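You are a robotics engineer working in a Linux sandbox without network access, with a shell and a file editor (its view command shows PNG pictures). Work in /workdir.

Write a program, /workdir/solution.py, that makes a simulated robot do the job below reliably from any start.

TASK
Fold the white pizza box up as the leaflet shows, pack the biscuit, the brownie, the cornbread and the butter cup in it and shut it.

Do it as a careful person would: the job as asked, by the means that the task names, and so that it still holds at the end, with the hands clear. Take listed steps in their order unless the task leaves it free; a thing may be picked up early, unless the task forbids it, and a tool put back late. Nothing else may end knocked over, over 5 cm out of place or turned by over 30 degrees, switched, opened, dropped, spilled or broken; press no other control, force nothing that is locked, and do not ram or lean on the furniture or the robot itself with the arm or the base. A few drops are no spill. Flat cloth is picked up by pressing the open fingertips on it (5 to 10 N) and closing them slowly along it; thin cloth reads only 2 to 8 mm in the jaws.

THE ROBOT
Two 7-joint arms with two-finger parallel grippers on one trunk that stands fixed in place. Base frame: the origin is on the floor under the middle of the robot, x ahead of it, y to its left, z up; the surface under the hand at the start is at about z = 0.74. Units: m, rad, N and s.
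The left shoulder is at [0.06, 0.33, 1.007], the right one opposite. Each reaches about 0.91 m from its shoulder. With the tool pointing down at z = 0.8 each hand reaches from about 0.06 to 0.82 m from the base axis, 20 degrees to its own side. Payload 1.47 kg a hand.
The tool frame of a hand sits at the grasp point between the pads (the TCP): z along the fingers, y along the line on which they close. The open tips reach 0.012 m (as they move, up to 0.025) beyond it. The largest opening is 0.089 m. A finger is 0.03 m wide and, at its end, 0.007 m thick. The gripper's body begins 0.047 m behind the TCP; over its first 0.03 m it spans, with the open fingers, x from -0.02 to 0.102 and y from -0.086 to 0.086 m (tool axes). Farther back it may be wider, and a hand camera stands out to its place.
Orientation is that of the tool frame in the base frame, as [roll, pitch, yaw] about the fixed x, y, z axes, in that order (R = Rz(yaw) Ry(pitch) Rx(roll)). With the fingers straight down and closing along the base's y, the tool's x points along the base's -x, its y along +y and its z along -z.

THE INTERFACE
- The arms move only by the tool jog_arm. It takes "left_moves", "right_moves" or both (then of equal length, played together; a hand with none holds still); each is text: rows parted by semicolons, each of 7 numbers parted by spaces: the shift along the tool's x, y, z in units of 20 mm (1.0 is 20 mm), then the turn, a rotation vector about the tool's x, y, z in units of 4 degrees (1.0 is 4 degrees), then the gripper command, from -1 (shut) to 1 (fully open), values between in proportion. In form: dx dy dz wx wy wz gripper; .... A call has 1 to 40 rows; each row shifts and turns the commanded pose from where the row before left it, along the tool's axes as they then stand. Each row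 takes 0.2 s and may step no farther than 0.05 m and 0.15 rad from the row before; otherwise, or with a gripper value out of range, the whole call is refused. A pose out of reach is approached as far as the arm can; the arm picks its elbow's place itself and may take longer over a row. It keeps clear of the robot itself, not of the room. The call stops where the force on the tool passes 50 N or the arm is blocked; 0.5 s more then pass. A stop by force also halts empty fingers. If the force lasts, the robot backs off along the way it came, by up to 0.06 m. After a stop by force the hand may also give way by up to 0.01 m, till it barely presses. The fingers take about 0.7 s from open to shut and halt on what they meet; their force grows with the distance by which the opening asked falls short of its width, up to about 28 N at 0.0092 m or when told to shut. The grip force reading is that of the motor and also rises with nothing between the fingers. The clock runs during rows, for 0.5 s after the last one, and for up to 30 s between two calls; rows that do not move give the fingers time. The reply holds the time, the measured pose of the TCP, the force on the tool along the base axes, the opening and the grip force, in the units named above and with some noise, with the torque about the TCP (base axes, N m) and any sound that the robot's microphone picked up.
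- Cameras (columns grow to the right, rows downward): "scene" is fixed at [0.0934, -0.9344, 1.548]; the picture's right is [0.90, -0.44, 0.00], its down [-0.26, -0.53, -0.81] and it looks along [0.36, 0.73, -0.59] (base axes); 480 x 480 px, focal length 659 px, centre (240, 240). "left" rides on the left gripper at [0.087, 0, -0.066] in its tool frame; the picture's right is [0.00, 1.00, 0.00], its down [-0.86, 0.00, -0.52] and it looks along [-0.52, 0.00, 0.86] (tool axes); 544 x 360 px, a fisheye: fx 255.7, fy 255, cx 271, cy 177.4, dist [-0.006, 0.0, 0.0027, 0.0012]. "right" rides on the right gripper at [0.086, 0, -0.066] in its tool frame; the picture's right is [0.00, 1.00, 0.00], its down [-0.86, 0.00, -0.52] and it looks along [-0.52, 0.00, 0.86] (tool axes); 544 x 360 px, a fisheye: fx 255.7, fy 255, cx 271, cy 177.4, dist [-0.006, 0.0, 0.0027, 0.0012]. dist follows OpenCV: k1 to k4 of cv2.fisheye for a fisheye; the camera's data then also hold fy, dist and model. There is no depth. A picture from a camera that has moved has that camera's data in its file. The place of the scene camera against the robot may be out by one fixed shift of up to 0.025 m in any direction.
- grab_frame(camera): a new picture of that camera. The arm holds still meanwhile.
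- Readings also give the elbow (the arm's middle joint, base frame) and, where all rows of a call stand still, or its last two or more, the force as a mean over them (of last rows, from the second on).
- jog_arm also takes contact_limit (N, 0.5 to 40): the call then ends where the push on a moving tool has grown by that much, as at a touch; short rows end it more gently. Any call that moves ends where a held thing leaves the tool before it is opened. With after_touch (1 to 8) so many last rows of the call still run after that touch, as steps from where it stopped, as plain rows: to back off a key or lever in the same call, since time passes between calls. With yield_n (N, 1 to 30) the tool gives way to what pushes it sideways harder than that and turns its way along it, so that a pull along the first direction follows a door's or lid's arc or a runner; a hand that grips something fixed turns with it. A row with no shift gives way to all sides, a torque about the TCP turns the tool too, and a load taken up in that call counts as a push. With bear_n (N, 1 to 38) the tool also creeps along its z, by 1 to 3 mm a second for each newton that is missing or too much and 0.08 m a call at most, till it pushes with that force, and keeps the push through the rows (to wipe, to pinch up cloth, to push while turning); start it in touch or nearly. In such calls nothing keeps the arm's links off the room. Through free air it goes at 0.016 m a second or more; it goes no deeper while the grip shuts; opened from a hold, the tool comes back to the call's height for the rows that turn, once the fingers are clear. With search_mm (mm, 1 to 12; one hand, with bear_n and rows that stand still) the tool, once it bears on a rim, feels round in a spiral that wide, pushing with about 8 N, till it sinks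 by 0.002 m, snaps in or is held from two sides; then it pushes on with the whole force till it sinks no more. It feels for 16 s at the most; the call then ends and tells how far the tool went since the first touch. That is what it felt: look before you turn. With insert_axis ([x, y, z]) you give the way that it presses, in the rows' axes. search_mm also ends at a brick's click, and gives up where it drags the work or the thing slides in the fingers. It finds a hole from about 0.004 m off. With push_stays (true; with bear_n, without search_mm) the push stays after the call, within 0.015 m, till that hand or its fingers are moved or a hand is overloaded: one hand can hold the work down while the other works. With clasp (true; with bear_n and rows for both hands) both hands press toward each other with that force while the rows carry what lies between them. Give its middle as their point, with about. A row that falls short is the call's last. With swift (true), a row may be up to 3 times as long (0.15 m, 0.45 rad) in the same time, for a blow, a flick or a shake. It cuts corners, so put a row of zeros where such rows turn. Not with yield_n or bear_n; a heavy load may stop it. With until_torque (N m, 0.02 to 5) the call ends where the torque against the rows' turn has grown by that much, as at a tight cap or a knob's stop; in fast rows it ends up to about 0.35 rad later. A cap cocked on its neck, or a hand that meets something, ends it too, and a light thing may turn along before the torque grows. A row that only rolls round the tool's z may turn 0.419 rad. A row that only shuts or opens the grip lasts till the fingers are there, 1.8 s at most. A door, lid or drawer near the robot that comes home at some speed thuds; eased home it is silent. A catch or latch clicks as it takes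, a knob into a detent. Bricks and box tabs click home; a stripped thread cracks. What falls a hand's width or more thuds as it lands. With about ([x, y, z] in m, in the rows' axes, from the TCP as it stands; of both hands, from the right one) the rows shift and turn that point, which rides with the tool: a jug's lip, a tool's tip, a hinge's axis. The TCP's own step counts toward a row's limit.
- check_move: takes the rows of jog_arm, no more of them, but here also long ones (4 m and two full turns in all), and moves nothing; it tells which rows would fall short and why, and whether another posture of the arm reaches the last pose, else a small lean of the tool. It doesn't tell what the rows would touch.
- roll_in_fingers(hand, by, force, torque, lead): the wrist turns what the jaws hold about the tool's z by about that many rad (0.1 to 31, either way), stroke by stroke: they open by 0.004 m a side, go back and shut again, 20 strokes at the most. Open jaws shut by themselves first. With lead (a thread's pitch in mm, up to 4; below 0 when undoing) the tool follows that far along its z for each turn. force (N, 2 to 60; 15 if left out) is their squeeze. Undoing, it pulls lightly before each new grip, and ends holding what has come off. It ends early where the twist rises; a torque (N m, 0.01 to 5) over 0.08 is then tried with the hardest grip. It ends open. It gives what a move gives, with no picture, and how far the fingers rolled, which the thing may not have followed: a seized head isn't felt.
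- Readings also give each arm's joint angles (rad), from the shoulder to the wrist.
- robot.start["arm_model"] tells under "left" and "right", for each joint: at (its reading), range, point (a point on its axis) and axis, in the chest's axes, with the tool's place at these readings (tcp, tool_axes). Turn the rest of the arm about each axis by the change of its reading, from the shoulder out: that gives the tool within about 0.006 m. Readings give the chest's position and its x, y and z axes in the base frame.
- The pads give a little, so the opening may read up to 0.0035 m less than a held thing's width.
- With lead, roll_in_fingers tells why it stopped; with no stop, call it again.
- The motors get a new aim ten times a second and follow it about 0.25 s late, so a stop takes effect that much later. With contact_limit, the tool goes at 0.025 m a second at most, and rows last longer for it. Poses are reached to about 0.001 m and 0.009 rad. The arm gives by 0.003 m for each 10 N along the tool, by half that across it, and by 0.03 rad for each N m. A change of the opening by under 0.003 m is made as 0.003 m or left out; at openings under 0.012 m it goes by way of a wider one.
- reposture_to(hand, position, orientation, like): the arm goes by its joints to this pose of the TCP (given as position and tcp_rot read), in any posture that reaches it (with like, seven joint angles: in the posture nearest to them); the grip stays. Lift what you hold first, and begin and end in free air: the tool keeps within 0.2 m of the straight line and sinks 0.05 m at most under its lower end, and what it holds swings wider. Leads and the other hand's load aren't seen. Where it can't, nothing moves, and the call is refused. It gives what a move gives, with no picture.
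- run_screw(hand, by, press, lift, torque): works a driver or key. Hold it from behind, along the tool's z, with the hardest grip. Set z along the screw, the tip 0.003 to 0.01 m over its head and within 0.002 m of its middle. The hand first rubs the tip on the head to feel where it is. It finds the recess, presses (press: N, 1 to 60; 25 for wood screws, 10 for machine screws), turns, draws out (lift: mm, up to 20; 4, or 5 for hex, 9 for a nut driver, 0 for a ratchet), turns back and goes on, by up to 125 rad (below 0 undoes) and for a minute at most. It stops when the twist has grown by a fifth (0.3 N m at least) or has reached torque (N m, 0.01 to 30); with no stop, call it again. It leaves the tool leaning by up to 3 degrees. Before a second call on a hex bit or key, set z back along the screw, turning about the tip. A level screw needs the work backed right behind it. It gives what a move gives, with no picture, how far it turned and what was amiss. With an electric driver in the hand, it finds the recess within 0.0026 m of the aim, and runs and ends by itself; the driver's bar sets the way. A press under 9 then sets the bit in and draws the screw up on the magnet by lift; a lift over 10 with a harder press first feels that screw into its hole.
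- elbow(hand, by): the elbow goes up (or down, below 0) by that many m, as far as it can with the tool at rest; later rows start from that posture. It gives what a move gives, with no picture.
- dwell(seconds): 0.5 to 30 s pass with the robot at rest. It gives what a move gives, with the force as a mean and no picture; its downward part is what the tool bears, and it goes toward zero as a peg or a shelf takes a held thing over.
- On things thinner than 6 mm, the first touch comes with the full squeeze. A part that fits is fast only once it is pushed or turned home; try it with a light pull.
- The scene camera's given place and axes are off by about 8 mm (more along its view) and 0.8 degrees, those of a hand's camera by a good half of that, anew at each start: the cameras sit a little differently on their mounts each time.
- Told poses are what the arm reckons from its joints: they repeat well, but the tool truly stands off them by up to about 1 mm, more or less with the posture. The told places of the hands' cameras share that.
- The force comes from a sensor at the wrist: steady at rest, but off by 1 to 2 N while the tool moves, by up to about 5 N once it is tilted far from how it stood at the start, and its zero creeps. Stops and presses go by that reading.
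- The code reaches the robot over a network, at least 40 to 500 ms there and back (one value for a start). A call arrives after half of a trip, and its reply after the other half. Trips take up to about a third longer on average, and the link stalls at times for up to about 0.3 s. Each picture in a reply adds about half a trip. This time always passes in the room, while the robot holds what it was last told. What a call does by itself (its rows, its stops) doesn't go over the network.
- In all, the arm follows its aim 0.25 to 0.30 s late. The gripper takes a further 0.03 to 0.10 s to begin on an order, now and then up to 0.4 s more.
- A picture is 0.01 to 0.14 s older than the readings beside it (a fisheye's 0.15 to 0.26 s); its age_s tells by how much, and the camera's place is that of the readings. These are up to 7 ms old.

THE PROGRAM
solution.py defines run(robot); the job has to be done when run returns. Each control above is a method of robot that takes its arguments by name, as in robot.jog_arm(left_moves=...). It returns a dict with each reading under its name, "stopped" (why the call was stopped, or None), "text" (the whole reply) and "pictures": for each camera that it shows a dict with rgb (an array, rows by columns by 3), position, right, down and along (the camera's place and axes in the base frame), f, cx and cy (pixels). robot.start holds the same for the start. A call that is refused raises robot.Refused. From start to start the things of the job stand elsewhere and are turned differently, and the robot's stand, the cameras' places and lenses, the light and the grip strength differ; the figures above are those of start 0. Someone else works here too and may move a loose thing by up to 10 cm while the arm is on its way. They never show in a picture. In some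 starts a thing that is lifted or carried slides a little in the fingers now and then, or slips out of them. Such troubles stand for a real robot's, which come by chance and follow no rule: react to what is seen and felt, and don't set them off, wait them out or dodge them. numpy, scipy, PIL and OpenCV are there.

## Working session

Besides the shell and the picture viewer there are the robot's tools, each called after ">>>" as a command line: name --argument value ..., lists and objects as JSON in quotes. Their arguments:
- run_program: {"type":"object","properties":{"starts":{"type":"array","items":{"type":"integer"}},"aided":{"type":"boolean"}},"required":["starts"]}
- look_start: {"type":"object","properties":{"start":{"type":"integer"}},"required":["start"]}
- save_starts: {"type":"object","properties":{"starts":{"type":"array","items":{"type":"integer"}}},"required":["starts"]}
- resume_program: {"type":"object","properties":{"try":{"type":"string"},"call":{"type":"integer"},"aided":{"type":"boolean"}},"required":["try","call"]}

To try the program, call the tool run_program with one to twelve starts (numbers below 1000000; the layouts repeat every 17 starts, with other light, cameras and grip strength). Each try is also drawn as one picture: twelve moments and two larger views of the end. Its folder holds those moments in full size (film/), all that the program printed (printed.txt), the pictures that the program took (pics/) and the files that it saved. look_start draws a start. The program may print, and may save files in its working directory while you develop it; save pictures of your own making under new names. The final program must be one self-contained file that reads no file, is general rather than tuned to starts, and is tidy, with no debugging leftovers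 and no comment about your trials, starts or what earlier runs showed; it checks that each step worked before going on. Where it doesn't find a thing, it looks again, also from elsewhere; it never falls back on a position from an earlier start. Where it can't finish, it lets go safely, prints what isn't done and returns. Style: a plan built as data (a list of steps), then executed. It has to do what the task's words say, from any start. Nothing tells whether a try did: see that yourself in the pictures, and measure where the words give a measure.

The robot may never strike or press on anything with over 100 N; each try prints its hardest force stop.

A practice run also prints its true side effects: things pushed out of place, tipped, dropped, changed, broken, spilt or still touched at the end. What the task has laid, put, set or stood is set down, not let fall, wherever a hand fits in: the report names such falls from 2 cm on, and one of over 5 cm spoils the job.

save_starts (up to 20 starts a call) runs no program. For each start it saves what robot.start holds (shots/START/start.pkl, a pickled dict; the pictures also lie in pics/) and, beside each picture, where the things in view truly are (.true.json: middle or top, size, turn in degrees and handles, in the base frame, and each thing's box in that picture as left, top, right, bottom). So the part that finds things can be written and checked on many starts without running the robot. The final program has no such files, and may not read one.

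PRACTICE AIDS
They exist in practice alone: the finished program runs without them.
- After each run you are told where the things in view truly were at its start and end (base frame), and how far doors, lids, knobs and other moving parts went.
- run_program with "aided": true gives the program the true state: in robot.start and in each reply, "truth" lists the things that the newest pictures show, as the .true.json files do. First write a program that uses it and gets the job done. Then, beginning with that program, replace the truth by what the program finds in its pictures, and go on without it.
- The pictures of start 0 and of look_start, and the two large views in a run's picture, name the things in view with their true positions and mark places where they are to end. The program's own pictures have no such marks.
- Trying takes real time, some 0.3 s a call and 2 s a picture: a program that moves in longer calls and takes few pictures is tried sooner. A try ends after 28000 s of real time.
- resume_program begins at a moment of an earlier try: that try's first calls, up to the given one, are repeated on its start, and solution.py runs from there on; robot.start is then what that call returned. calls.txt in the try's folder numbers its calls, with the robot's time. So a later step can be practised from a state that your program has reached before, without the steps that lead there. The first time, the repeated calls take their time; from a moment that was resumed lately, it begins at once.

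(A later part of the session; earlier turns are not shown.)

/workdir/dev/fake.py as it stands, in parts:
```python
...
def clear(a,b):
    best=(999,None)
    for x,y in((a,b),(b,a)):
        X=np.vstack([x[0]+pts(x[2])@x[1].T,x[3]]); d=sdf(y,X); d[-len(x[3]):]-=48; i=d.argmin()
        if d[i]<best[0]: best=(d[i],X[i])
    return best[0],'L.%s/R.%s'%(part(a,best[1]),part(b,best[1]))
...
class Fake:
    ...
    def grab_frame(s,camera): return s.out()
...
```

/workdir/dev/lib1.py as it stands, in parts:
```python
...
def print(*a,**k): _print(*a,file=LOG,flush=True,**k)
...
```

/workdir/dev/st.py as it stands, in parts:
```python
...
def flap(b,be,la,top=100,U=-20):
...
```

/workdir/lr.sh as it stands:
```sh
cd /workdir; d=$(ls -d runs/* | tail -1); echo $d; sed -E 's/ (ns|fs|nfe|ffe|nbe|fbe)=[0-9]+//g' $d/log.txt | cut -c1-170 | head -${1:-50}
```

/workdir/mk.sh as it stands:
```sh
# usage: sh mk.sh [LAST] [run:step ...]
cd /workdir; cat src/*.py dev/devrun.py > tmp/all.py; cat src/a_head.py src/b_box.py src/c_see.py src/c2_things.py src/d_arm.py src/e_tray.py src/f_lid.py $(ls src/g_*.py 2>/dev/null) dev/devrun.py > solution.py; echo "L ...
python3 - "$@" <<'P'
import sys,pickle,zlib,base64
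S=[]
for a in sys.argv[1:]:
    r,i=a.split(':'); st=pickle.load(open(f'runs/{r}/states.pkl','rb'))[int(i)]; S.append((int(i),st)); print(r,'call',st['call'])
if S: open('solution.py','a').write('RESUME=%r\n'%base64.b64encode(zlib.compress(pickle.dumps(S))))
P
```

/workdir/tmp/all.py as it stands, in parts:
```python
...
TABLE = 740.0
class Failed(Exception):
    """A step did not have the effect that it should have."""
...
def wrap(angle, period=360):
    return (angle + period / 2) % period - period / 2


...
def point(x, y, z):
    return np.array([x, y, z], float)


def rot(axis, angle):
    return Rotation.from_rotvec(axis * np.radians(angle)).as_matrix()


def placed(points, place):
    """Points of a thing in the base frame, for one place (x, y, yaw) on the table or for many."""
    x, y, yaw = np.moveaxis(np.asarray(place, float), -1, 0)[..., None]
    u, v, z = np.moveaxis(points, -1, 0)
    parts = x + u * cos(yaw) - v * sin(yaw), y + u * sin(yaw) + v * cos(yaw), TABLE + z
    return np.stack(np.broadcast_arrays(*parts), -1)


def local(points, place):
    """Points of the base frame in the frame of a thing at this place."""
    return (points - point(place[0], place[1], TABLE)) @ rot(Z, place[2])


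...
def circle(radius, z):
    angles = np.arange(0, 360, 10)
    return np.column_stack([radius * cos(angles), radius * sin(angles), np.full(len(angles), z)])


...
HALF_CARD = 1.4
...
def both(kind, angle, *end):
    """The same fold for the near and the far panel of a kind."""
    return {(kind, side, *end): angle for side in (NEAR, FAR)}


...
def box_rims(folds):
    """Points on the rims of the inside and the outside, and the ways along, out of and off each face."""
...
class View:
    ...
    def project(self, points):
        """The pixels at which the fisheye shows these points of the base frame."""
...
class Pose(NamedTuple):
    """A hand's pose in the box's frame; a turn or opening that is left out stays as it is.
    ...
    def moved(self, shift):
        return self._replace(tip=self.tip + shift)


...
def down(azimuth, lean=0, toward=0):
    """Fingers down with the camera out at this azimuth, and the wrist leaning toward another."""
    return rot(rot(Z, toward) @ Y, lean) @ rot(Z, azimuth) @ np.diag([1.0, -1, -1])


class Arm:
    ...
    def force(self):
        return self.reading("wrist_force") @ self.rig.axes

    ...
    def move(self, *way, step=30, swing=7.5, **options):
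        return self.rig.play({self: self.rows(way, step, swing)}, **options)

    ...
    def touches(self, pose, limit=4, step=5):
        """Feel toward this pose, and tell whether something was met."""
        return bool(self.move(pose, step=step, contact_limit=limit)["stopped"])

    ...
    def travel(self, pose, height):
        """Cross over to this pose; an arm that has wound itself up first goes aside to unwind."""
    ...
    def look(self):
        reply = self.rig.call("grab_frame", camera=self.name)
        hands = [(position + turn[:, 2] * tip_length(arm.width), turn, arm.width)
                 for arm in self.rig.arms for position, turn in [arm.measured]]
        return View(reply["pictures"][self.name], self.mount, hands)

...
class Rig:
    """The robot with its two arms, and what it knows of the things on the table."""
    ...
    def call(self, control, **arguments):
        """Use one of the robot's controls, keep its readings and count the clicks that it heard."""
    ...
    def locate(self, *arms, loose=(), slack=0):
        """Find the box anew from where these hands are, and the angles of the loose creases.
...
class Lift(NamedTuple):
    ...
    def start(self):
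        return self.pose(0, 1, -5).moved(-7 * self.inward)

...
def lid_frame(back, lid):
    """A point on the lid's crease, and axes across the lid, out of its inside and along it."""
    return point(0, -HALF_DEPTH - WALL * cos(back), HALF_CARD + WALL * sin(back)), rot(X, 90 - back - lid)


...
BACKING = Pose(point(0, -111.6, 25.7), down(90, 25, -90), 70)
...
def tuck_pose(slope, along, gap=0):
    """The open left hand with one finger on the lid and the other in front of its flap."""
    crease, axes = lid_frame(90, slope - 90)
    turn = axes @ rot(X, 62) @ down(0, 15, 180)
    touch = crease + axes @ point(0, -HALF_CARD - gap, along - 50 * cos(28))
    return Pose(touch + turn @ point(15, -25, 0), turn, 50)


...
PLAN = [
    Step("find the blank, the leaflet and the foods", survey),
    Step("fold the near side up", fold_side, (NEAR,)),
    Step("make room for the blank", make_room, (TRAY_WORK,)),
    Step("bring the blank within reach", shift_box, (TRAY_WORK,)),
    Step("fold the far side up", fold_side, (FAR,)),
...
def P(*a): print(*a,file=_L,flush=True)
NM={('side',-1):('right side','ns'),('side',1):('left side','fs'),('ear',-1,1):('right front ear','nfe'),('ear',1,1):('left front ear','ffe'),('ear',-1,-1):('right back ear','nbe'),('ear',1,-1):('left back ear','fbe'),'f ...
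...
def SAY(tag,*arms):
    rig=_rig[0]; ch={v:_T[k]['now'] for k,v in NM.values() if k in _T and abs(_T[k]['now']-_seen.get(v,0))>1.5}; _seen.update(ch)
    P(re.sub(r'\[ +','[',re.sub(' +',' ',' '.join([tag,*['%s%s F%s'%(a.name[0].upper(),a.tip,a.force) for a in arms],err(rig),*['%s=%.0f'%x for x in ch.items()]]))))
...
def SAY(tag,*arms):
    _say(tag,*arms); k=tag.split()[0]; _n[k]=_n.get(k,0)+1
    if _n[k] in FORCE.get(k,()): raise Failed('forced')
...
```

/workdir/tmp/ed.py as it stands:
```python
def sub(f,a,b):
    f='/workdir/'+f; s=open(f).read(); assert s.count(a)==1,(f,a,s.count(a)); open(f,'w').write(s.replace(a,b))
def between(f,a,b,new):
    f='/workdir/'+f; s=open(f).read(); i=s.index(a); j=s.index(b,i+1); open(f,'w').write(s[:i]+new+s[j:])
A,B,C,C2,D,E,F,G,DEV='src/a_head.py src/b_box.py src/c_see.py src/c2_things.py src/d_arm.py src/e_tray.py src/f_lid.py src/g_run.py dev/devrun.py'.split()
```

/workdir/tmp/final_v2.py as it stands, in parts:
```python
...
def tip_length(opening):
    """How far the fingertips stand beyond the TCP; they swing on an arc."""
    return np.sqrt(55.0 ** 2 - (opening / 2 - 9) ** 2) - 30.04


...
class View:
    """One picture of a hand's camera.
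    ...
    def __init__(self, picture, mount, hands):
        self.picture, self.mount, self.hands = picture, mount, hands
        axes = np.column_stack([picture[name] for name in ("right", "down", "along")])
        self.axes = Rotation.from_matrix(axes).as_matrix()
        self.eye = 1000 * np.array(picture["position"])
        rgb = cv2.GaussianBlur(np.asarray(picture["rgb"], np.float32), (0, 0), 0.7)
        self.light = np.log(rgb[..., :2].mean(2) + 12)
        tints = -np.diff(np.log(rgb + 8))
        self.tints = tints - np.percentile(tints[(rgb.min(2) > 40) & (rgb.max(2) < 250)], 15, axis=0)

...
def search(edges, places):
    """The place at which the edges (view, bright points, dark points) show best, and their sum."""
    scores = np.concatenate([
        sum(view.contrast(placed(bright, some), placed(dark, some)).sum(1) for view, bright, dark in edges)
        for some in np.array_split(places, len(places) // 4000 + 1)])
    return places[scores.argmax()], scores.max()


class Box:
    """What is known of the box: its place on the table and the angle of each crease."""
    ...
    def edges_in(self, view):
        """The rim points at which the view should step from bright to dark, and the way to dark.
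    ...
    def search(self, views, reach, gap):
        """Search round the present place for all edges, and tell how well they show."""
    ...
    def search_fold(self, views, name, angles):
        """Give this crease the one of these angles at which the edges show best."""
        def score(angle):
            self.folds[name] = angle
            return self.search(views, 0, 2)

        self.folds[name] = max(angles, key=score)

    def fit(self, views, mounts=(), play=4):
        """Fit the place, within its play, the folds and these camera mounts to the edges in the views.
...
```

```bash
cd /workdir && cat > solution.py <<'EOF'
def run(robot):
    print([l for l in robot.start['text'].split('\n') if 'heard' in l or 'force' in l or 'width' in l])
    T={}
    for c in ('scene','left','right'):
        T.update({t['name'].replace('white pizza box ',''):t.get('now') for t in robot.grab_frame(camera=c)['truth']})
    print({k:v for k,v in T.items() if v is not None})
EOF
sed -n '163,182p' runs/066_start3012/calls.txt | awk '{printf "%s:%s:%s ",$1,$2,substr($4,1,1)}'; echo; sed -n '163,182p' runs/067_start3012/calls.txt | awk '{printf "%s:%s:%s ",$1,$2,substr($4,1,1)}'; echo;  sed -n '335,375p' runs/066_start3012/calls.txt | awk '{printf "%s:%s:%s ",$1,$2,substr($4,1,1)}'
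```

```text
163:366.9:d 164:368.7:j 165:370.1:j 166:373.8:j 167:375.7:j 168:376.6:j 169:379.4:j 170:381.1:j 171:382.7:j 172:383.5:j 173:384.8:j 174:386.0:j 175:387.2:j 176:389.7:j 177:391.4:j 178:393.2:j 179:394.1:j 180:398.5:j 181:399.7:j 182:400.9:j 
163:364.8:d 164:366.7:j 165:368.1:j 166:371.8:j 167:373.9:j 168:374.7:j 169:377.3:j 170:379.2:j 171:380.8:j 172:381.6:j 173:382.9:j 174:384.1:j 175:385.3:j 176:387.8:j 177:389.6:j 178:391.7:j 179:392.5:j 180:397.0:j 181:398.2:j 182:399.5:j 
335:739.0:j 336:739.1:g 337:743.9:j 338:745.9:j 339:746.9:j 340:748.4:j 341:749.6:j 342:751.6:j 343:751.7:g 344:762.0:j 345:763.0:j 346:769.0:j 347:772.6:d 348:774.2:j 349:775.6:j 350:777.8:j 351:780.8:j 352:782.3:j 353:783.7:j 354:785.1:j 355:786.6:j 356:788.4:j 357:792.0:d 358:793.4:j 359:795.6:j 360:796.9:j 361:798.9:j 362:802.5:j 363:802.6:g 364:802.8:g 365:818.1:j 366:821.7:j 367:822.8:j 368:826.4:j 369:829.0:j 370:830.6:j 371:832.1:j 372:833.4:j 373:837.2:j 374:838.5:r 375:839.7:j 
```

>>> resume_program --try "066_start3012" --call 179 --aided true

```text
start 3012: the program ran to its end; ended at 394 s after 3 calls; force stops 0; side effects: pie box right side is still touched; picture: runs/068_start3012/film.png
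truly, at the start (base frame, m): white pizza box middle [0.481, 0.019, 0.741], turned -173.0 degrees; biscuit middle [0.331, 0.182, 0.752], turned -37.0 degrees; white pizza box inside top [0.481, 0.018, 0.743], turned -173.0 degrees; brownie middle [0.483, 0.279, 0.751], turned 165.0 degrees; cornbread middle [0.682, 0.19, 0.752], turned 49.0 degrees; butter cup middle [0.404, 0.271, 0.75], turned -17.0 degrees; white pizza box right side middle [0.366, 0.004, 0.741], turned to 0.0 degrees (shut 90.0, open 0.0); white pizza box back wall middle [0.496, -0.1, 0.741], turned to -0.0 degrees (shut 90.0, open 0.0); white pizza box front wall middle [0.465, 0.139, 0.741], turned to -0.0 degrees (shut 90.0, open 0.0); white pizza box left side middle [0.595, 0.034, 0.741], turned to 0.0 degrees (shut 90.0, open 0.0); white pizza box right back ear middle [0.382, -0.115, 0.741], turned to 0.0 degrees (shut 90.0, open 0.0); white pizza box wall top middle [0.461, 0.166, 0.741], turned to -0.0 degrees (shut 90.0, open 0.0); white pizza box right front ear middle [0.35, 0.126, 0.741], turned to -0.0 degrees (shut 90.0, open 0.0); white pizza box left back ear middle [0.611, -0.085, 0.741], turned to 0.0 degrees (shut 90.0, open 0.0); white pizza box inner wall middle [0.458, 0.193, 0.741], turned to 0.0 degrees (shut 90.0, open 0.0); white pizza box left front ear middle [0.579, 0.156, 0.741], turned to -0.0 degrees (shut 90.0, open 0.0)
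truly, at the end (base frame, m): white pizza box middle [0.474, 0.007, 0.742], turned -174.0 degrees; biscuit middle [0.331, 0.182, 0.752], turned -37.0 degrees; white pizza box inside top [0.474, 0.005, 0.743], turned -174.0 degrees; brownie middle [0.483, 0.279, 0.751], turned 165.0 degrees; cornbread middle [0.682, 0.19, 0.752], turned 49.0 degrees; butter cup middle [0.404, 0.271, 0.75], turned -17.0 degrees; white pizza box right side middle [0.383, -0.003, 0.766], turned to 89.7 degrees (shut 90.0, open 0.0); white pizza box wall top middle [0.464, 0.1, 0.79], turned to 80.6 degrees (shut 90.0, open 0.0); white pizza box right back ear middle [0.419, -0.093, 0.766], turned to 89.4 degrees (shut 90.0, open 0.0); white pizza box inner wall middle [0.464, 0.096, 0.767], turned to 98.4 degrees (shut 90.0, open 0.0); white pizza box front wall middle [0.464, 0.103, 0.766], turned to 89.5 degrees (shut 90.0, open 0.0); white pizza box left front ear middle [0.526, 0.106, 0.766], turned to 89.6 degrees (shut 90.0, open 0.0); white pizza box right front ear middle [0.402, 0.093, 0.766], turned to 89.6 degrees (shut 90.0, open 0.0); white pizza box back wall middle [0.487, -0.113, 0.741], turned to 0.0 degrees (shut 90.0, open 0.0); white pizza box left side middle [0.565, 0.016, 0.766], turned to 88.7 degrees (shut 90.0, open 0.0); white pizza box left back ear middle [0.549, -0.081, 0.766], turned to 85.9 degrees (shut 90.0, open 0.0)
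truly, parts that move: white pizza box right side turns from 90 (shut) to 0 (open) degrees: 0 at the start, 0 to 137.1 on the way, 89.7 at the end; white pizza box back wall turns from 90 (shut) to 0 (open) degrees: -0 at the start, -0 to 0.4 on the way, 0 at the end; white pizza box front wall turns from 90 (shut) to 0 (open) degrees: -0 at the start, -0 to 90.7 on the way, 89.5 at the end; white pizza box left side turns from 90 (shut) to 0 (open) degrees: 0 at the start, 0 to 134.8 on the way, 88.7 at the end; white pizza box right back ear turns from 90 (shut) to 0 (open) degrees: 0 at the start, -5.4 to 159.2 on the way, 89.4 at the end; white pizza box wall top turns from 90 (shut) to 0 (open) degrees: -0 at the start, -0 to 97.8 on the way, 80.6 at the end; white pizza box right front ear turns from 90 (shut) to 0 (open) degrees: -0 at the start, -5.4 to 114.6 on the way, 89.6 at the end; white pizza box left back ear turns from 90 (shut) to 0 (open) degrees: 0 at the start, -1.1 to 154.6 on the way, 85.9 at the end
['left_wrist_force: [-0.4, 0.1, -0.8]', 'left_gripper_width: 0.0', 'left_grasp_force: 20.1', 'right_wrist_force: [-0.2, 0.7, 0.1]', 'right_gripper_width: 0.0027', 'right_grasp_force: 24.9']
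{'right side': 89.7, 'wall top': 80.6, 'right back ear': 89.4, 'inner wall': 98.4, 'front wall': 89.5, 'left front ear': 89.6, 'right front ear': 89.6, 'back wall': 0.0, 'left side': 88.7, 'left back ear': 85.9}
```

>>> resume_program --try "066_start3012" --call 362 --aided true

```text
start 3012: the program ran to its end; ended at 803 s after 3 calls; force stops 0; side effects: none; picture: runs/069_start3012/film.png
truly, at the start (base frame, m): white pizza box middle [0.481, 0.019, 0.741], turned -173.0 degrees; biscuit middle [0.331, 0.182, 0.752], turned -37.0 degrees; white pizza box inside top [0.481, 0.018, 0.743], turned -173.0 degrees; brownie middle [0.483, 0.279, 0.751], turned 165.0 degrees; cornbread middle [0.682, 0.19, 0.752], turned 49.0 degrees; butter cup middle [0.404, 0.271, 0.75], turned -17.0 degrees; white pizza box right side middle [0.366, 0.004, 0.741], turned to 0.0 degrees (shut 90.0, open 0.0); white pizza box back wall middle [0.496, -0.1, 0.741], turned to -0.0 degrees (shut 90.0, open 0.0); white pizza box front wall middle [0.465, 0.139, 0.741], turned to -0.0 degrees (shut 90.0, open 0.0); white pizza box left side middle [0.595, 0.034, 0.741], turned to 0.0 degrees (shut 90.0, open 0.0); white pizza box right back ear middle [0.382, -0.115, 0.741], turned to 0.0 degrees (shut 90.0, open 0.0); white pizza box wall top middle [0.461, 0.166, 0.741], turned to -0.0 degrees (shut 90.0, open 0.0); white pizza box right front ear middle [0.35, 0.126, 0.741], turned to -0.0 degrees (shut 90.0, open 0.0); white pizza box left back ear middle [0.611, -0.085, 0.741], turned to 0.0 degrees (shut 90.0, open 0.0); white pizza box inner wall middle [0.458, 0.193, 0.741], turned to 0.0 degrees (shut 90.0, open 0.0); white pizza box left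 front ear middle [0.579, 0.156, 0.741], turned to -0.0 degrees (shut 90.0, open 0.0)
truly, at the end (base frame, m): white pizza box middle [0.484, 0.017, 0.741], turned -169.0 degrees; biscuit middle [0.438, 0.046, 0.755], turned -47.0 degrees; white pizza box inside top [0.484, 0.015, 0.743], turned -169.0 degrees; brownie middle [0.455, -0.031, 0.754], turned 102.0 degrees; cornbread middle [0.514, 0.061, 0.755], turned 102.0 degrees; white pizza box back wall middle [0.502, -0.077, 0.766], turned to 90.5 degrees (shut 90.0, open 0.0); white pizza box lid middle [0.486, 0.007, 0.822], turned to 68.9 degrees (shut 90.0, open 0.0); white pizza box lid flap middle [0.466, 0.106, 0.843], turned to 56.3 degrees (shut 90.0, open 0.0); white pizza box right lid wing middle [0.398, -0.001, 0.805], turned to 87.4 degrees (shut 90.0, open 0.0); white pizza box left lid wing middle [0.57, 0.034, 0.805], turned to 87.0 degrees (shut 90.0, open 0.0); white pizza box wall top middle [0.465, 0.109, 0.79], turned to 82.1 degrees (shut 90.0, open 0.0); white pizza box right side middle [0.394, -0.001, 0.766], turned to 89.5 degrees (shut 90.0, open 0.0); white pizza box front wall middle [0.465, 0.112, 0.766], turned to 89.5 degrees (shut 90.0, open 0.0); white pizza box left side middle [0.574, 0.035, 0.766], turned to 88.8 degrees (shut 90.0, open 0.0); leaflet middle [0.819, -0.079, 0.873], turned -100.0 degrees; small jalapeno middle [0.46, -0.518, 0.764], turned -127.0 degrees
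truly, parts that move: white pizza box right side turns from 90 (shut) to 0 (open) degrees: 0 at the start, 0 to 89.7 on the way, 89.5 at the end; white pizza box back wall turns from 90 (shut) to 0 (open) degrees: -0 at the start, -0 to 90.5 on the way, 90.5 at the end; white pizza box front wall turns from 90 (shut) to 0 (open) degrees: -0 at the start, -0 to 90.5 on the way, 89.5 at the end; white pizza box left side turns from 90 (shut) to 0 (open) degrees: 0 at the start, 0 to 88.9 on the way, 88.8 at the end; white pizza box right back ear turns from 90 (shut) to 0 (open) degrees: 0 at the start, 0 to 90 on the way, 90 at the end; white pizza box wall top turns from 90 (shut) to 0 (open) degrees: -0 at the start, -0 to 82.3 on the way, 82.1 at the end; white pizza box right front ear turns from 90 (shut) to 0 (open) degrees: -0 at the start, -0 to 90 on the way, 89.6 at the end; white pizza box left back ear turns from 90 (shut) to 0 (open) degrees: 0 at the start, 0 to 90 on the way, 90 at the end
['left_wrist_force: [-0.3, 1.0, -0.7]', 'left_gripper_width: 0.0', 'left_grasp_force: 22.6', 'right_wrist_force: [-0.4, 0.2, 0.5]', 'right_gripper_width: 0.0699', 'right_grasp_force: 0.0']
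{'back wall': 90.5, 'right back ear': 90.0, 'left back ear': 90.0, 'lid': 68.9, 'lid flap': 56.3, 'right lid wing': 87.4, 'left lid wing': 87.0, 'wall top': 82.1, 'right front ear': 89.6, 'right side': 89.5, 'front wall': 89.5, 'left side': 88.8}
```

```bash
cd /workdir && cat dev/evalloc.py; cat runs/066_start3012/pics/411_left.json | tr -d ' \n' | cut -c1-600; echo; cat > dev/loc3012.py <<'EOF'
import sys,pickle,json,numpy as np
from PIL import Image
exec(open('tmp/final_v2.py').read())
np.set_printoptions(precision=1,suppress=True)
st=pickle.load(open('runs/067_start3012/states.pkl','rb'))[22]
def load(n):
    j=json.load(open(f'runs/066_start3012/pics/{n}.json')); j['rgb']=np.array(Image.open(f'runs/066_start3012/pics/{n}.png').convert('RGB')); return j
def hand(p,op):
    r,d,a=[np.array(p[k]) for k in('right','down','along')]
    T=np.column_stack([r,d,a])@np.linalg.inv(np.array([[0,1,0],[-.857,0,-.515],[-.515,0,.857]]).T)
    return (1000*np.array(p['position'])-T@[86.5,0,-66]+T[:,2]*tip_length(op),T,op)
ps=[load('411_left'),load('412_right')]; hands=[hand(ps[0],0),hand(ps[1],70)]
views=[View(p,a['mount'],hands) for p,a in zip(ps,st['arms'])]
folds=dict(st['folds'],lid=70); print(folds)
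for g in (484,17,11),(483,15,13),(485,19,12),(482,12,13):
  for reach in 8,28,108:
    box=Box(np.array(g,float),folds); s0=box.search(views,reach,4); s1=box.search(views,min(reach,8),2); box.search_fold(views,'lid',range(-2,97)); sh=box.fit(views,play=4)
    print(g,reach,box.place,'%.0f %.0f share %.2f lid %.0f'%(s0,s1,sh,box.folds['lid']),[len(box.edges_in(v)[0]) for v in views])
EOF
python3 dev/loc3012.py
```

```text
import re,collections
src=''.join(open('/workdir/src/'+f).read() for f in('a_head.py','b_box.py','c_see.py','c2_things.py','d_arm.py'))
exec(open('/workdir/dev/off.py').read())
for a in sys.argv[2:]:
    x,y=a.split('=>'); assert x in src,x; src=src.replace(x,y)
exec(src)
class A:
    def __init__(s,v): s.v=v; s.pinching=None
    def look(s): return s.v
res=collections.defaultdict(list); rng=np.random.default_rng(0); t0=time.time()
def LOG(rig,v,p,f,share,n): rig.out=(share,n)
for run in sorted(sum([glob.glob('/workdir/runs/'+g) for g in sys.argv[1].split(',')],[])):
    cnt=collections.Counter()
    for r in load(run.split('/')[-1])[1:]:
        cnt[r['step']]+=1; tp=tplace(r['truth'])
        if tp is None or r['step'] in(1,2,4,5,7) or r['step'] in(3,6) and cnt[r['step']]>1: continue
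        rig=Rig.__new__(Rig); rig.arms=[A(v) for v in views_of(r)]; rig.box=Box(tp+rng.normal(size=3)*[2,2,.7],r['folds']); rig.foods={}
        lid=r['step'] in(14,15) or (r['step'],cnt[r['step']])==(20,2)
        try: rig.locate(*rig.arms,loose=('back','lid') if lid else ())
        except Failed: pass
        res['%d.%d'%(r['step'],cnt[r['step']]) if not 16<r['step']<20 else '16.2'].append([*local(point(*tp[:2],TABLE),rig.box.place)[:2],tp[2]-rig.box.place[2],*rig.out])
for k,v in res.items():
    v=np.array(v); print(k,len(v),'mean',v[:,:3].mean(0),'max',abs(v[:,:3]).max(0),'share %.2f %.2f'%(v[:,3].min(),v[:,3].mean()))
print(time.time()-t0)
{"position":[0.4046,0.3031,0.9668],"right":[0.9926,-0.1046,0.0611],"down":[-0.1118,-0.5981,0.7936],"along":[-0.0464,-0.7947,-0.6054],"f":255.7,"cx":271.0,"cy":177.4,"fy":255.0,"dist":[-0.006,0.0,0.0027,0.0012],"model":"fisheye","age_s":0.187}

{('side', -1): 89, ('side', 1): 89, ('ear', 1, -1): 89.10000000000001, ('ear', -1, -1): 89.10000000000001, ('ear', 1, 1): 90, ('ear', -1, 1): 90, 'front': 90, 'ledge': 82, 'inner': 98, 'back': 88, 'lid': 70, ('wing', -1): 88, ('wing', 1): 88, 'flap': 57}
(484, 17, 11) 8 [483.3  19.9  11.3] 71 67 share 0.45 lid 74 [146, 72]
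(484, 17, 11) 28 [480.9  30.4  11.4] 87 86 share 0.41 lid 71 [152, 67]
(484, 17, 11) 108 [480.9  30.4  11.4] 87 86 share 0.41 lid 71 [152, 67]
(483, 15, 13) 8 [480.9  30.4  11.4] 82 84 share 0.41 lid 71 [152, 67]
(483, 15, 13) 28 [480.9  30.4  11.4] 82 84 share 0.41 lid 71 [152, 67]
(483, 15, 13) 108 [480.9  30.4  11.4] 82 84 share 0.41 lid 71 [152, 67]
(485, 19, 12) 8 [480.9  30.4  11.4] 81 85 share 0.41 lid 71 [152, 67]
(485, 19, 12) 28 [480.9  30.4  11.4] 81 85 share 0.41 lid 71 [152, 67]
(485, 19, 12) 108 [480.9  30.4  11.4] 81 85 share 0.41 lid 71 [152, 67]
(482, 12, 13) 8 [483.3  19.9  11.3] 72 67 share 0.45 lid 74 [146, 72]
(482, 12, 13) 28 [480.9  30.4  11.4] 89 86 share 0.41 lid 71 [152, 67]
(482, 12, 13) 108 [480.9  30.4  11.4] 89 86 share 0.41 lid 71 [152, 67]
```

```bash
cd /workdir && sh mk.sh 23 067_start3012:22 && cat >> solution.py <<'EOF'
def shut_lid(rig):
    left, right = rig.left, rig.right
    rig.box.place=point(480.9,30.4,11.4)
    def S(t):
        _T.clear(); right.look(); left.look(); rig.call('grab_frame',camera='scene'); SAY(t,left,right); P('     ',{v:_T[k]['now'] for k,v in NM.values() if k in _T and v in('bw','lid','fl','wt','iw')})
    right.move(BACKING.moved(-27 * Y), BACKING); S('backed')
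    left.travel(tuck_pose(158, 220, 45), 160)
    left.move(tuck_pose(158, 220, 3))
    left.move(*[tuck_pose(160, along) for along in (205, 195, 185, 172)], step=4); S('tucked')
    left.move(*[tuck_pose(slope, 172) for slope in (164, 167, 169, 171)], step=4); S('lowered')
    left.move(tuck_pose(171, 190, 3), tuck_pose(171, 190, 25), Pose(point(0, 65, 95), down(0, 15, 180), 0)); S('free')
    P(left.touches(Pose(point(0, 65, 53)), 10, 4)); S('pressed')
PLAN[22]=PLAN[22]._replace(action=shut_lid)
EOF
```

```text
067_start3012 call 353
```

>>> resume_program --try "066_start3012" --call 362 --aided true

```text
start 3012: the program ran to its end; ended at 822 s after 25 calls; force stops 0; side effects: pie box lid is still touched; picture: runs/070_start3012/film.png
truly, at the start (base frame, m): white pizza box middle [0.481, 0.019, 0.741], turned -173.0 degrees; biscuit middle [0.331, 0.182, 0.752], turned -37.0 degrees; white pizza box inside top [0.481, 0.018, 0.743], turned -173.0 degrees; brownie middle [0.483, 0.279, 0.751], turned 165.0 degrees; cornbread middle [0.682, 0.19, 0.752], turned 49.0 degrees; butter cup middle [0.404, 0.271, 0.75], turned -17.0 degrees; white pizza box right side middle [0.366, 0.004, 0.741], turned to 0.0 degrees (shut 90.0, open 0.0); white pizza box back wall middle [0.496, -0.1, 0.741], turned to -0.0 degrees (shut 90.0, open 0.0); white pizza box front wall middle [0.465, 0.139, 0.741], turned to -0.0 degrees (shut 90.0, open 0.0); white pizza box left side middle [0.595, 0.034, 0.741], turned to 0.0 degrees (shut 90.0, open 0.0); white pizza box right back ear middle [0.382, -0.115, 0.741], turned to 0.0 degrees (shut 90.0, open 0.0); white pizza box wall top middle [0.461, 0.166, 0.741], turned to -0.0 degrees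 (shut 90.0, open 0.0); white pizza box right front ear middle [0.35, 0.126, 0.741], turned to -0.0 degrees (shut 90.0, open 0.0); white pizza box left back ear middle [0.611, -0.085, 0.741], turned to 0.0 degrees (shut 90.0, open 0.0); white pizza box inner wall middle [0.458, 0.193, 0.741], turned to 0.0 degrees (shut 90.0, open 0.0); white pizza box left front ear middle [0.579, 0.156, 0.741], turned to -0.0 degrees (shut 90.0, open 0.0)
truly, at the end (base frame, m): white pizza box inside top [0.478, 0.033, 0.743], turned -168.0 degrees; white pizza box back wall middle [0.498, -0.061, 0.766], turned to 87.4 degrees (shut 90.0, open 0.0); white pizza box wall top middle [0.458, 0.126, 0.79], turned to 82.1 degrees (shut 90.0, open 0.0); white pizza box lid flap middle [0.459, 0.118, 0.769], turned to 86.9 degrees (shut 90.0, open 0.0); white pizza box inner wall middle [0.458, 0.122, 0.767], turned to 96.9 degrees (shut 90.0, open 0.0); white pizza box front wall middle [0.457, 0.129, 0.766], turned to 89.4 degrees (shut 90.0, open 0.0); white pizza box left back ear middle [0.561, -0.043, 0.766], turned to 89.6 degrees (shut 90.0, open 0.0); white pizza box lid middle [0.479, 0.028, 0.789], turned to 92.7 degrees (shut 90.0, open 0.0); white pizza box right lid wing middle [0.392, 0.012, 0.77], turned to 87.7 degrees (shut 90.0, open 0.0); white pizza box right side middle [0.388, 0.015, 0.766], turned to 89.3 degrees (shut 90.0, open 0.0); white pizza box left lid wing middle [0.564, 0.049, 0.77], turned to 87.7 degrees (shut 90.0, open 0.0); white pizza box left side middle [0.567, 0.054, 0.766], turned to 89.2 degrees (shut 90.0, open 0.0); leaflet middle [0.819, -0.079, 0.873], turned -100.0 degrees; small peeled onion middle [0.529, -0.501, 0.77], turned -90.0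 degrees
truly, parts that move: white pizza box right side turns from 90 (shut) to 0 (open) degrees: 0 at the start, 0 to 89.5 on the way, 89.3 at the end; white pizza box back wall turns from 90 (shut) to 0 (open) degrees: -0 at the start, -0 to 90.5 on the way, 87.4 at the end; white pizza box front wall turns from 90 (shut) to 0 (open) degrees: -0 at the start, -0 to 89.5 on the way, 89.4 at the end; white pizza box left side turns from 90 (shut) to 0 (open) degrees: 0 at the start, 0 to 89.2 on the way, 89.2 at the end; white pizza box right back ear turns from 90 (shut) to 0 (open) degrees: 0 at the start, 0 to 0 on the way, 0 at the end; white pizza box wall top turns from 90 (shut) to 0 (open) degrees: -0 at the start, -0 to 82.1 on the way, 82.1 at the end; white pizza box right front ear turns from 90 (shut) to 0 (open) degrees: -0 at the start, -0 to -0 on the way, -0 at the end; white pizza box left back ear turns from 90 (shut) to 0 (open) degrees: 0 at the start, 0 to 89.6 on the way, 89.6 at the end
```

```bash
cd /workdir && sh lr.sh 30 | cut -c1-200; grep -hE "^(lowered|caught)" runs/056*/log.txt | cut -c1-150
```

```text
runs/070_start3012
#22 tuck the flap in and press the lid shut call 353 t=802 22,-11,21,82 -22,39,21,-102
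backed L[-51.9 172.3 174.5] F[-0.3 1.1 -0.7] R[0.6 -112.3 26.3] F[-0.1 -0.4 0.2] e[-1. -0.2 0.6] fw=90 wt=82 iw=97 bw=90 lid=68 nw=87 fwg=87 fl=56
      {'wt': 82.1, 'iw': 96.9, 'bw': 90.5, 'lid': 68.4, 'fl': 56.3}
tucked L[14.9 50.3 95.4] F[0.2 5.4 1.5] R[0.1 -113.6 26.2] F[-0.5 -3.7 0.5] e[-1. -0.2 0.6] bw=88 lid=72 fl=109
      {'wt': 82.1, 'iw': 96.9, 'bw': 87.8, 'lid': 72.5, 'fl': 109.1}
lowered L[15.3 55.2 67. ] F[-0.6 3.4 1.3] R[0.2 -113.5 26.2] F[-0.2 -3.4 0.4] e[-1. -0.2 0.6] lid=82 fl=111
      {'wt': 82.1, 'iw': 96.9, 'bw': 88.1, 'lid': 82.4, 'fl': 111.3}
free L[0.5 65.2 95. ] F[-0.3 1. -0.7] R[0.1 -111.6 26.1] F[0.2 -0.2 0. ] e[-2.9 5.3 0.6] fl=91
      {'wt': 82.1, 'iw': 96.9, 'bw': 86.5, 'lid': 81.9, 'fl': 90.7}
False
pressed L[0.3 65.6 54.3] F[-0.2 1.6 2.4] R[0.2 -111.5 26.1] F[0.1 -0.1 0.1] e[-2.9 5.3 0.6] lid=93 fl=87
      {'wt': 82.1, 'iw': 96.9, 'bw': 87.4, 'lid': 92.7, 'fl': 87.0}
END e[-2.9 5.3 0.6]
last e[-2.9 5.3 0.6]
```

```bash
cd /workdir && cat > tmp/e4.py <<'EOF'
exec(open('tmp/ed.py').read())
between(F,'def tuck_pose(','def lead_wings_in','''def tuck_pose(slope, along, gap=0, dip=28, opening=50):
    """The open left hand with one finger on the lid; the other dips down in front of its flap."""
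    crease, axes = lid_frame(90, slope - 90)
    turn = axes @ rot(X, 90 - dip) @ down(0, 15, 180)
    touch = crease + axes @ point(0, -HALF_CARD - gap, along)
    return Pose(touch + turn @ point(15, -opening / 2, 0), turn, opening)


''')
between(F,'    left.travel(tuck_pose(158, 220, 45), 160)','    rig.box.folds.update(lid=93, flap=87)','''    left.travel(tuck_pose(158, 176, 45), 160)
    left.move(tuck_pose(158, 176, 3))
    left.move(*[tuck_pose(160, along) for along in (161, 151, 141, 128)], step=4)
    SAY("tucked", left, right)
    left.move(*[tuck_pose(slope, 128) for slope in (164, 167, 169, 171)], step=4)
    SAY("lowered", left, right)
    if left.force[2] > 9:
        raise Failed("the flap stands on the front wall")
    left.move(*[tuck_pose(slope, 128, 0, dip, 60) for slope, dip in ((172.5, 18), (175, 10), (177, 0))],
              step=4, swing=3)
    SAY("deeper", left, right)
    left.move(tuck_pose(177, 128, 25, 0, 60), Pose(point(0, 65, 85), down(0, 15, 180), 0))
    SAY("caught")
    if left.touches(Pose(point(0, 65, 53)), 10, 4):
        raise Failed("the lid does not go down")
''')
EOF
python3 tmp/e4.py; cat dev/off.py | head -30; cat >> dev/loc3012.py <<'EOF'
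import cv2
out=[]
box=Box(np.array([484,17,11.3]),dict(folds,back=90.5,lid=69))
for v in views:
    im=cv2.resize(np.array(v.picture['rgb']),None,fx=3,fy=3,interpolation=cv2.INTER_CUBIC)
    ch,off=box.edges_in(v); P=box_rims(box.folds)[0][ch]
    for a,b in zip(v.project(placed(P,box.place)),v.project(placed(P+2*off,box.place))):
        cv2.line(im,tuple(np.int32(a*3+1)),tuple(np.int32(b*3+1)),(0,0,255),1); cv2.circle(im,tuple(np.int32(a*3+1)),2,(0,200,0),-1)
    out.append(im[:760,400:1400])
Image.fromarray(np.hstack(out)).save('tmp/ov3012.png')
EOF
python3 dev/loc3012.py >/dev/null; cat dev/fake2.py | head -70
```

```text
import pickle,time,json,glob,sys
DBG=[]
exec(''.join(open('/workdir/src/'+f).read() for f in('a_head.py','b_box.py','c_see.py','c2_things.py')))
np.set_printoptions(precision=1,suppress=True,linewidth=200)
exec([l for l in open('/workdir/dev/devrun.py') if l.startswith('NM=')][0])
def load(r): return pickle.load(open(f'/workdir/runs/{r}/rec.pkl','rb'))
def tplace(T):
    t=T.get('white pizza box')
    if not t: return
    yaw=wrap(t['yaw']-180); A=[wrap(heading(T[k]['axis'])-yaw,90) for k in('right side','left side','front wall','back wall') if k in T and 'axis' in T[k]]
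    return np.array([t['centre'][0]*1000,t['centre'][1]*1000,yaw+(np.mean(A) if A else 0)])
def tfolds(T,f): return {k:T[v[0]]['now'] if v[0] in T else f.get(k,0) for k,v in NM.items() if k in f or v[0] in T and abs(T[v[0]]['now'])>3}
def draw(view,place,folds,sc=2,col=(0,0,255),im=None):
    if im is None: im=cv2.resize(np.asarray(view.picture['rgb'],np.uint8)[...,::-1],None,fx=sc,fy=sc,interpolation=cv2.INTER_CUBIC)
    eye=local(view.eye,place); p=box_edges(folds,eye)[0,on_outline(folds,eye)]
    for q in view.project(placed(p,place)):
        if abs(q).max()<2000: cv2.circle(im,tuple(int(x) for x in((q+.5)*sc-.5)*16),16,col,-1,cv2.LINE_AA,4)
    return im
def sheet(ims,cols=2):
    ims=[cv2.rotate(i,cv2.ROTATE_180) for i in ims]
    while len(ims)%cols: ims.append(ims[0]*0)
    cv2.imwrite('/workdir/tmp/a.png',np.vstack([np.hstack(ims[k:k+cols]) for k in range(0,len(ims),cols)]))
def guess_hand(p):
    A=np.column_stack([p[n] for n in('right','down','along')]); C=Rotation.from_matrix(np.array([[0,1,0],[-.857,0,-.515],[-.515,0,.857]]).T).as_matrix(); R=A@C.T
    return (1000*np.array(p['position'])+R@[-86.5,0,66+24.5],R,0)
def views_of(r,M=None):
    H=r.get('hands'); two=len(r['pics'])==2
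    return [View(p,m,H[k] if H else [guess_hand(q) for q in(r['pics'] if two else [p])]) for k,(p,m) in enumerate(zip(r['pics'],M or r['mounts']))]
def draw(view,place,folds,sc=2,col=(0,0,255),im=None):
    if im is None: im=cv2.resize(np.asarray(view.picture['rgb'],np.uint8)[...,::-1],None,fx=sc,fy=sc,interpolation=cv2.INTER_CUBIC)
"""kinematic stand-in for the whole program"""
import sys; sys.argv,args=sys.argv[:1],sys.argv[1:]
src=open('/workdir/dev/fake.py').read().split("if __name__")[0].replace("('send','go','fly','still')","('call','play','move','travel','touches','ease_to','stay','f','run','execute','<lambda>','unwind')").replace('"posture" not in tag','1')
exec(src)
from scipy.spatial import cKDTree
code=open('/workdir/solution.py').read()
import re
code=re.sub(r'raise Failed\((?!f"\{control|\'gave)','Failed(',code).replace('if arm.reading("grasp_force") >= food.grip','if 1').replace('missing / 2.2','0')
tot={}
for n in eval(args[0]):
    S={}; exec(compile(code,'sol','exec'),S); f=Fake(n); b=LAY[n]['white pizza box']; tr=np.array([b['centre'][0]*1000,b['centre'][1]*1000,S['wrap'](b['yaw']-180)])
    def sw(s,*a): s.place=tr; return 1
    S['Box'].search_flat=sw; S['Box'].fit=lambda *a,**k:1; S['Rig'].locate=lambda *a,**k:None; S['Arm'].lost_load=lambda s:False
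    V=[S['View'](f.start['pictures'][h],np.zeros(7),[]) for h in('left','right')]; fl=S['find_leaflet']; fc=S['find_clutter']
    S['find_leaflet']=lambda v,p:fl(V,p); S['find_clutter']=lambda v,p:fc(V[1],p)
    S['find_food']=lambda v,fd,around,r:around if r<200 else np.array([*np.array(LAY[n][fd.name]['centre'][:2])*1000,LAY[n][fd.name]['yaw']])
    ps=S['plan_shift']
    def cached(rig,work,ob):
        k='cache_%d_%d_%d_%d.pkl'%(n,len(work),ob.data.sum(),rig.box.place.sum())
        if not os.path.exists(k): pickle.dump(ps(rig,work,ob),open(k,'wb'))
        return pickle.load(open(k,'rb'))
    S['plan_shift']=cached
    if len(args)>1: S['PLANLOG']=lambda a,l,p,q:p+q<400 and l>15 and print(a[0],l,'%.0f+%.0f'%(p,q),end='\n' if (a,l)==('right',45) else '; ')
    S['check_fold']=lambda *a:0; S['FOODLOG']=lambda *a:0; S['run'](f); log=open('log.txt').read().split('\n')
    print(n,*[re.sub(r' e\[.*','',l)[6:] for l in log if l.startswith('shift ')],'|',*['%s%s/%s'%(l.split()[1][0],l.split()[3],l.split('lean ')[1].split()[0]) for l in log if l.startswith('carry')],*[l for l in log if l.startswith('EXC')],flush=True)
    for k,r in f.rep.items(): tot.setdefault(k.split('>')[0],[]).append((n,*r))
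print('time %.0f'%f.t)
for k,v in tot.items():
    v=np.array(v); i=[v[:,1].argmin(),v[:,2].argmax(),v[:,3].argmax(),v[:,4].argmax()]; bad=[v[i[0],1]<8,v[i[1],2]>1,v[i[2],3]>634,v[i[3],4]>140]
    if any(bad): print(k,{w for (a,m),w in WHO.items() if a.split(">")[0]==k and m==v[i[0],0]} if bad[0] else '',*['%s %.0f(#%d)'%(t,v[j,c+1],v[j,0]) for c,(t,j,x) in enumerate(zip(('clear','ikerr','wrist','q7'),i,bad)) if x])
```

View /workdir/tmp/ov3012.png

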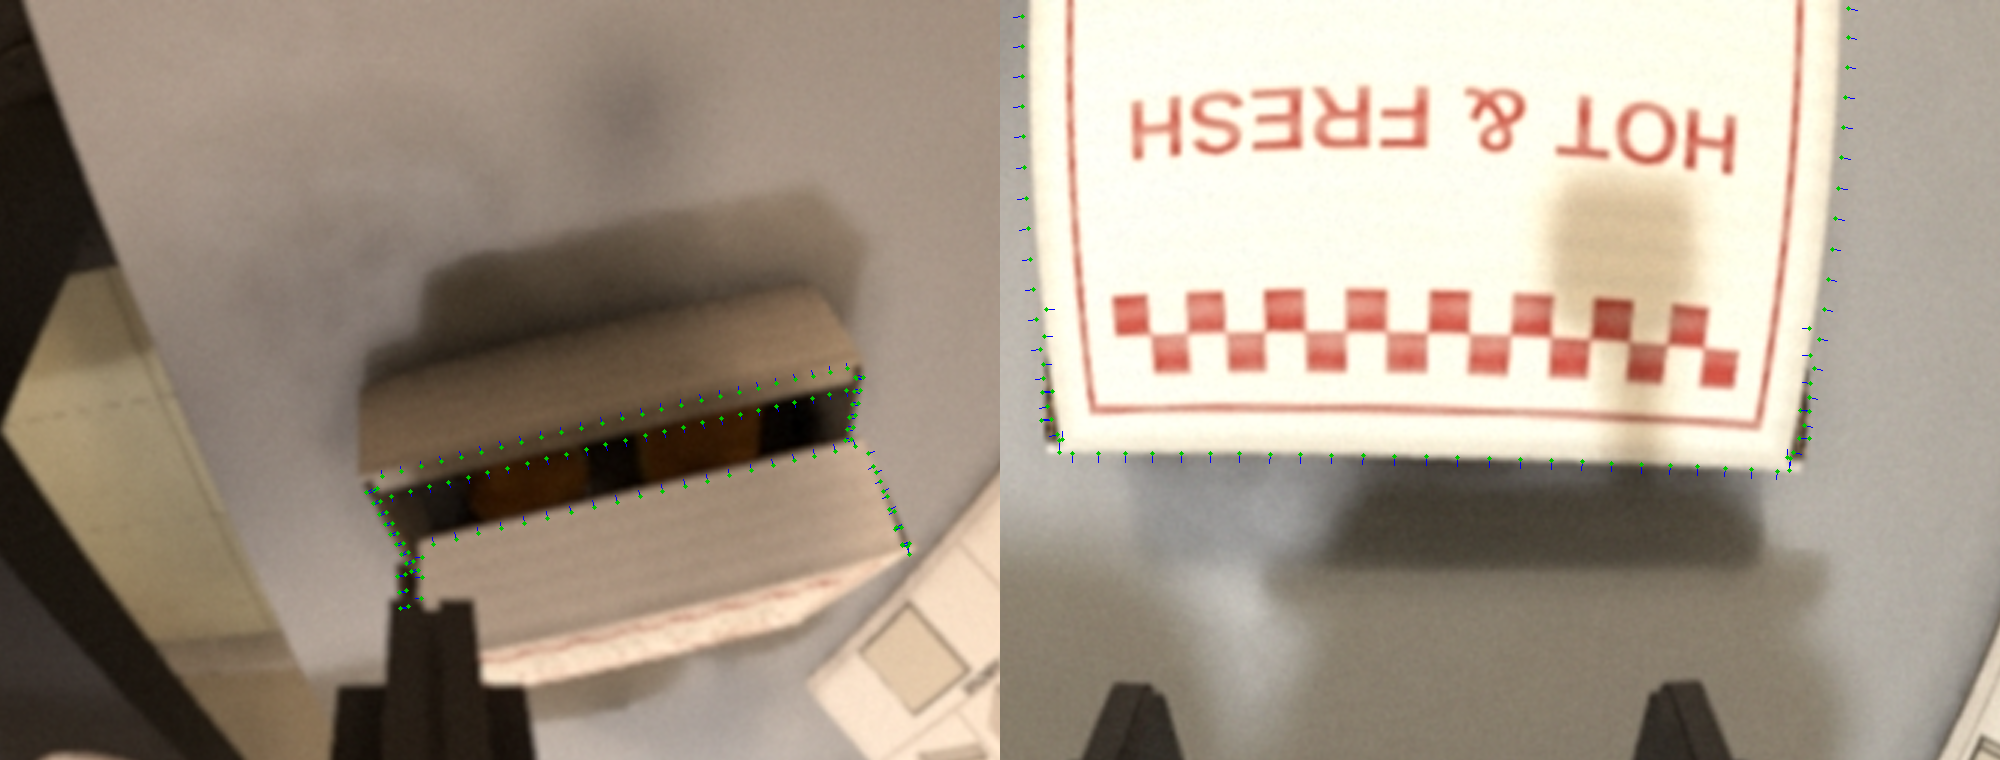

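```bash
cd /workdir && cat > dev/evallid.py <<'EOF'
import glob
exec(open('dev/loc3012.py').read().split('for g in')[0].replace('; print(folds)',''))
NMs={}
cases=[('066_3012',views,np.array([484,17,11.3]),folds)]
for run in sorted(glob.glob('runs/05[4-9]*')+glob.glob('runs/06[017]*')):
    try: R=pickle.load(open(run+'/rec.pkl','rb'))
    except Exception: continue
    for r in R:
        T=r['truth']
        if len(r['pics'])==2 and r['folds'].get('lid')==70 and 'white pizza box' in T:
            t=T['white pizza box']; cases.append((run[5:],[View(*x) for x in zip(r['pics'],r['mounts'],r['hands'])],np.array([t['centre'][0]*1000,t['centre'][1]*1000,wrap(t['yaw']-180)]),r['folds'])); print(run[5:],'prior err',local(point(*cases[-1][2][:2],TABLE),r['place'])[:2],round(cases[-1][2][2]-r['place'][2],1),T['back wall']['now'],T['lid']['now']); break
class A:
    def __init__(s,v): s.v=v; s.pinching=None
    def look(s): return s.v
for name,V,tp,f in cases:
    row=[]
    for upd in ({},{'back':90.5,'lid':69,'flap':56.5,**both('wing',87)}):
        rng=np.random.default_rng(0); E=[]
        for k in range(4):
            rig=Rig.__new__(Rig); rig.arms=[A(v) for v in V]; rig.box=Box(tp+rng.normal(size=3)*[4,4,1.5],{**f,**upd})
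            rig.locate(*rig.arms,loose=['lid']); E.append([*local(point(*tp[:2],TABLE),rig.box.place)[:2],tp[2]-rig.box.place[2]])
        row.append('%s %.2f'%(abs(np.array(E)).max(0),Box(rig.box.place,rig.box.folds).fit(V)))
    print(name,*row,flush=True)
EOF
python3 dev/evallid.py
```

```text
054_start0 prior err [-2.   2.7] -2.5 90.5 68.8
055_start19 prior err [1.8 2.9] -0.8 90.5 69.2
055_start21 prior err [5.7 3.2] -0.7 90.5 69.0
055_start22 prior err [3.9 2.7] -0.5 90.5 68.6
055_start25 prior err [5.2 1.2] -1.1 90.5 68.6
055_start37 prior err [8.3 3.4] -1.8 90.5 68.5
056_start18 prior err [4.6 1. ] -0.7 90.5 69.3
056_start24 prior err [4.5 1.6] -1.0 90.5 68.9
056_start26 prior err [5.2 2.1] -1.0 90.5 69.0
056_start28 prior err [3.  0.4] -1.2 90.5 68.0
056_start29 prior err [3.2 1.4] -0.6 90.5 68.4
056_start30 prior err [6.  3.2] -0.5 90.5 68.5
056_start31 prior err [6.6 3.5] -0.8 90.5 69.0
056_start32 prior err [5.5 2.4] -1.4 90.5 68.7
056_start33 prior err [7.6 1.8] -0.7 90.5 69.4
061_start27 prior err [4.6 2.1] -1.6 90.5 68.5
067_start3012 prior err [6.2 1.5] -1.4 90.5 68.7
066_3012 [ 0.4 13.8  0.1] 0.35 [0.  1.3 0. ] 0.40
054_start0 [0.3 2.  0.2] 0.59 [0.3 0.2 0.2] 0.60
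055_start19 [0.6 2.3 0.6] 0.48 [0.6 1.1 0.6] 0.50
055_start21 [0.8 2.1 0.2] 0.52 [1.  0.8 0.3] 0.52
055_start22 [0.3 2.5 0.1] 0.49 [0.3 1.3 0.1] 0.47
055_start25 [0.2 2.8 0.5] 0.53 [0.3 1.5 0.5] 0.50
Still running in the background as job /tmp/bash_jobs.1000/41b279f4a919 (pid 11452).
```

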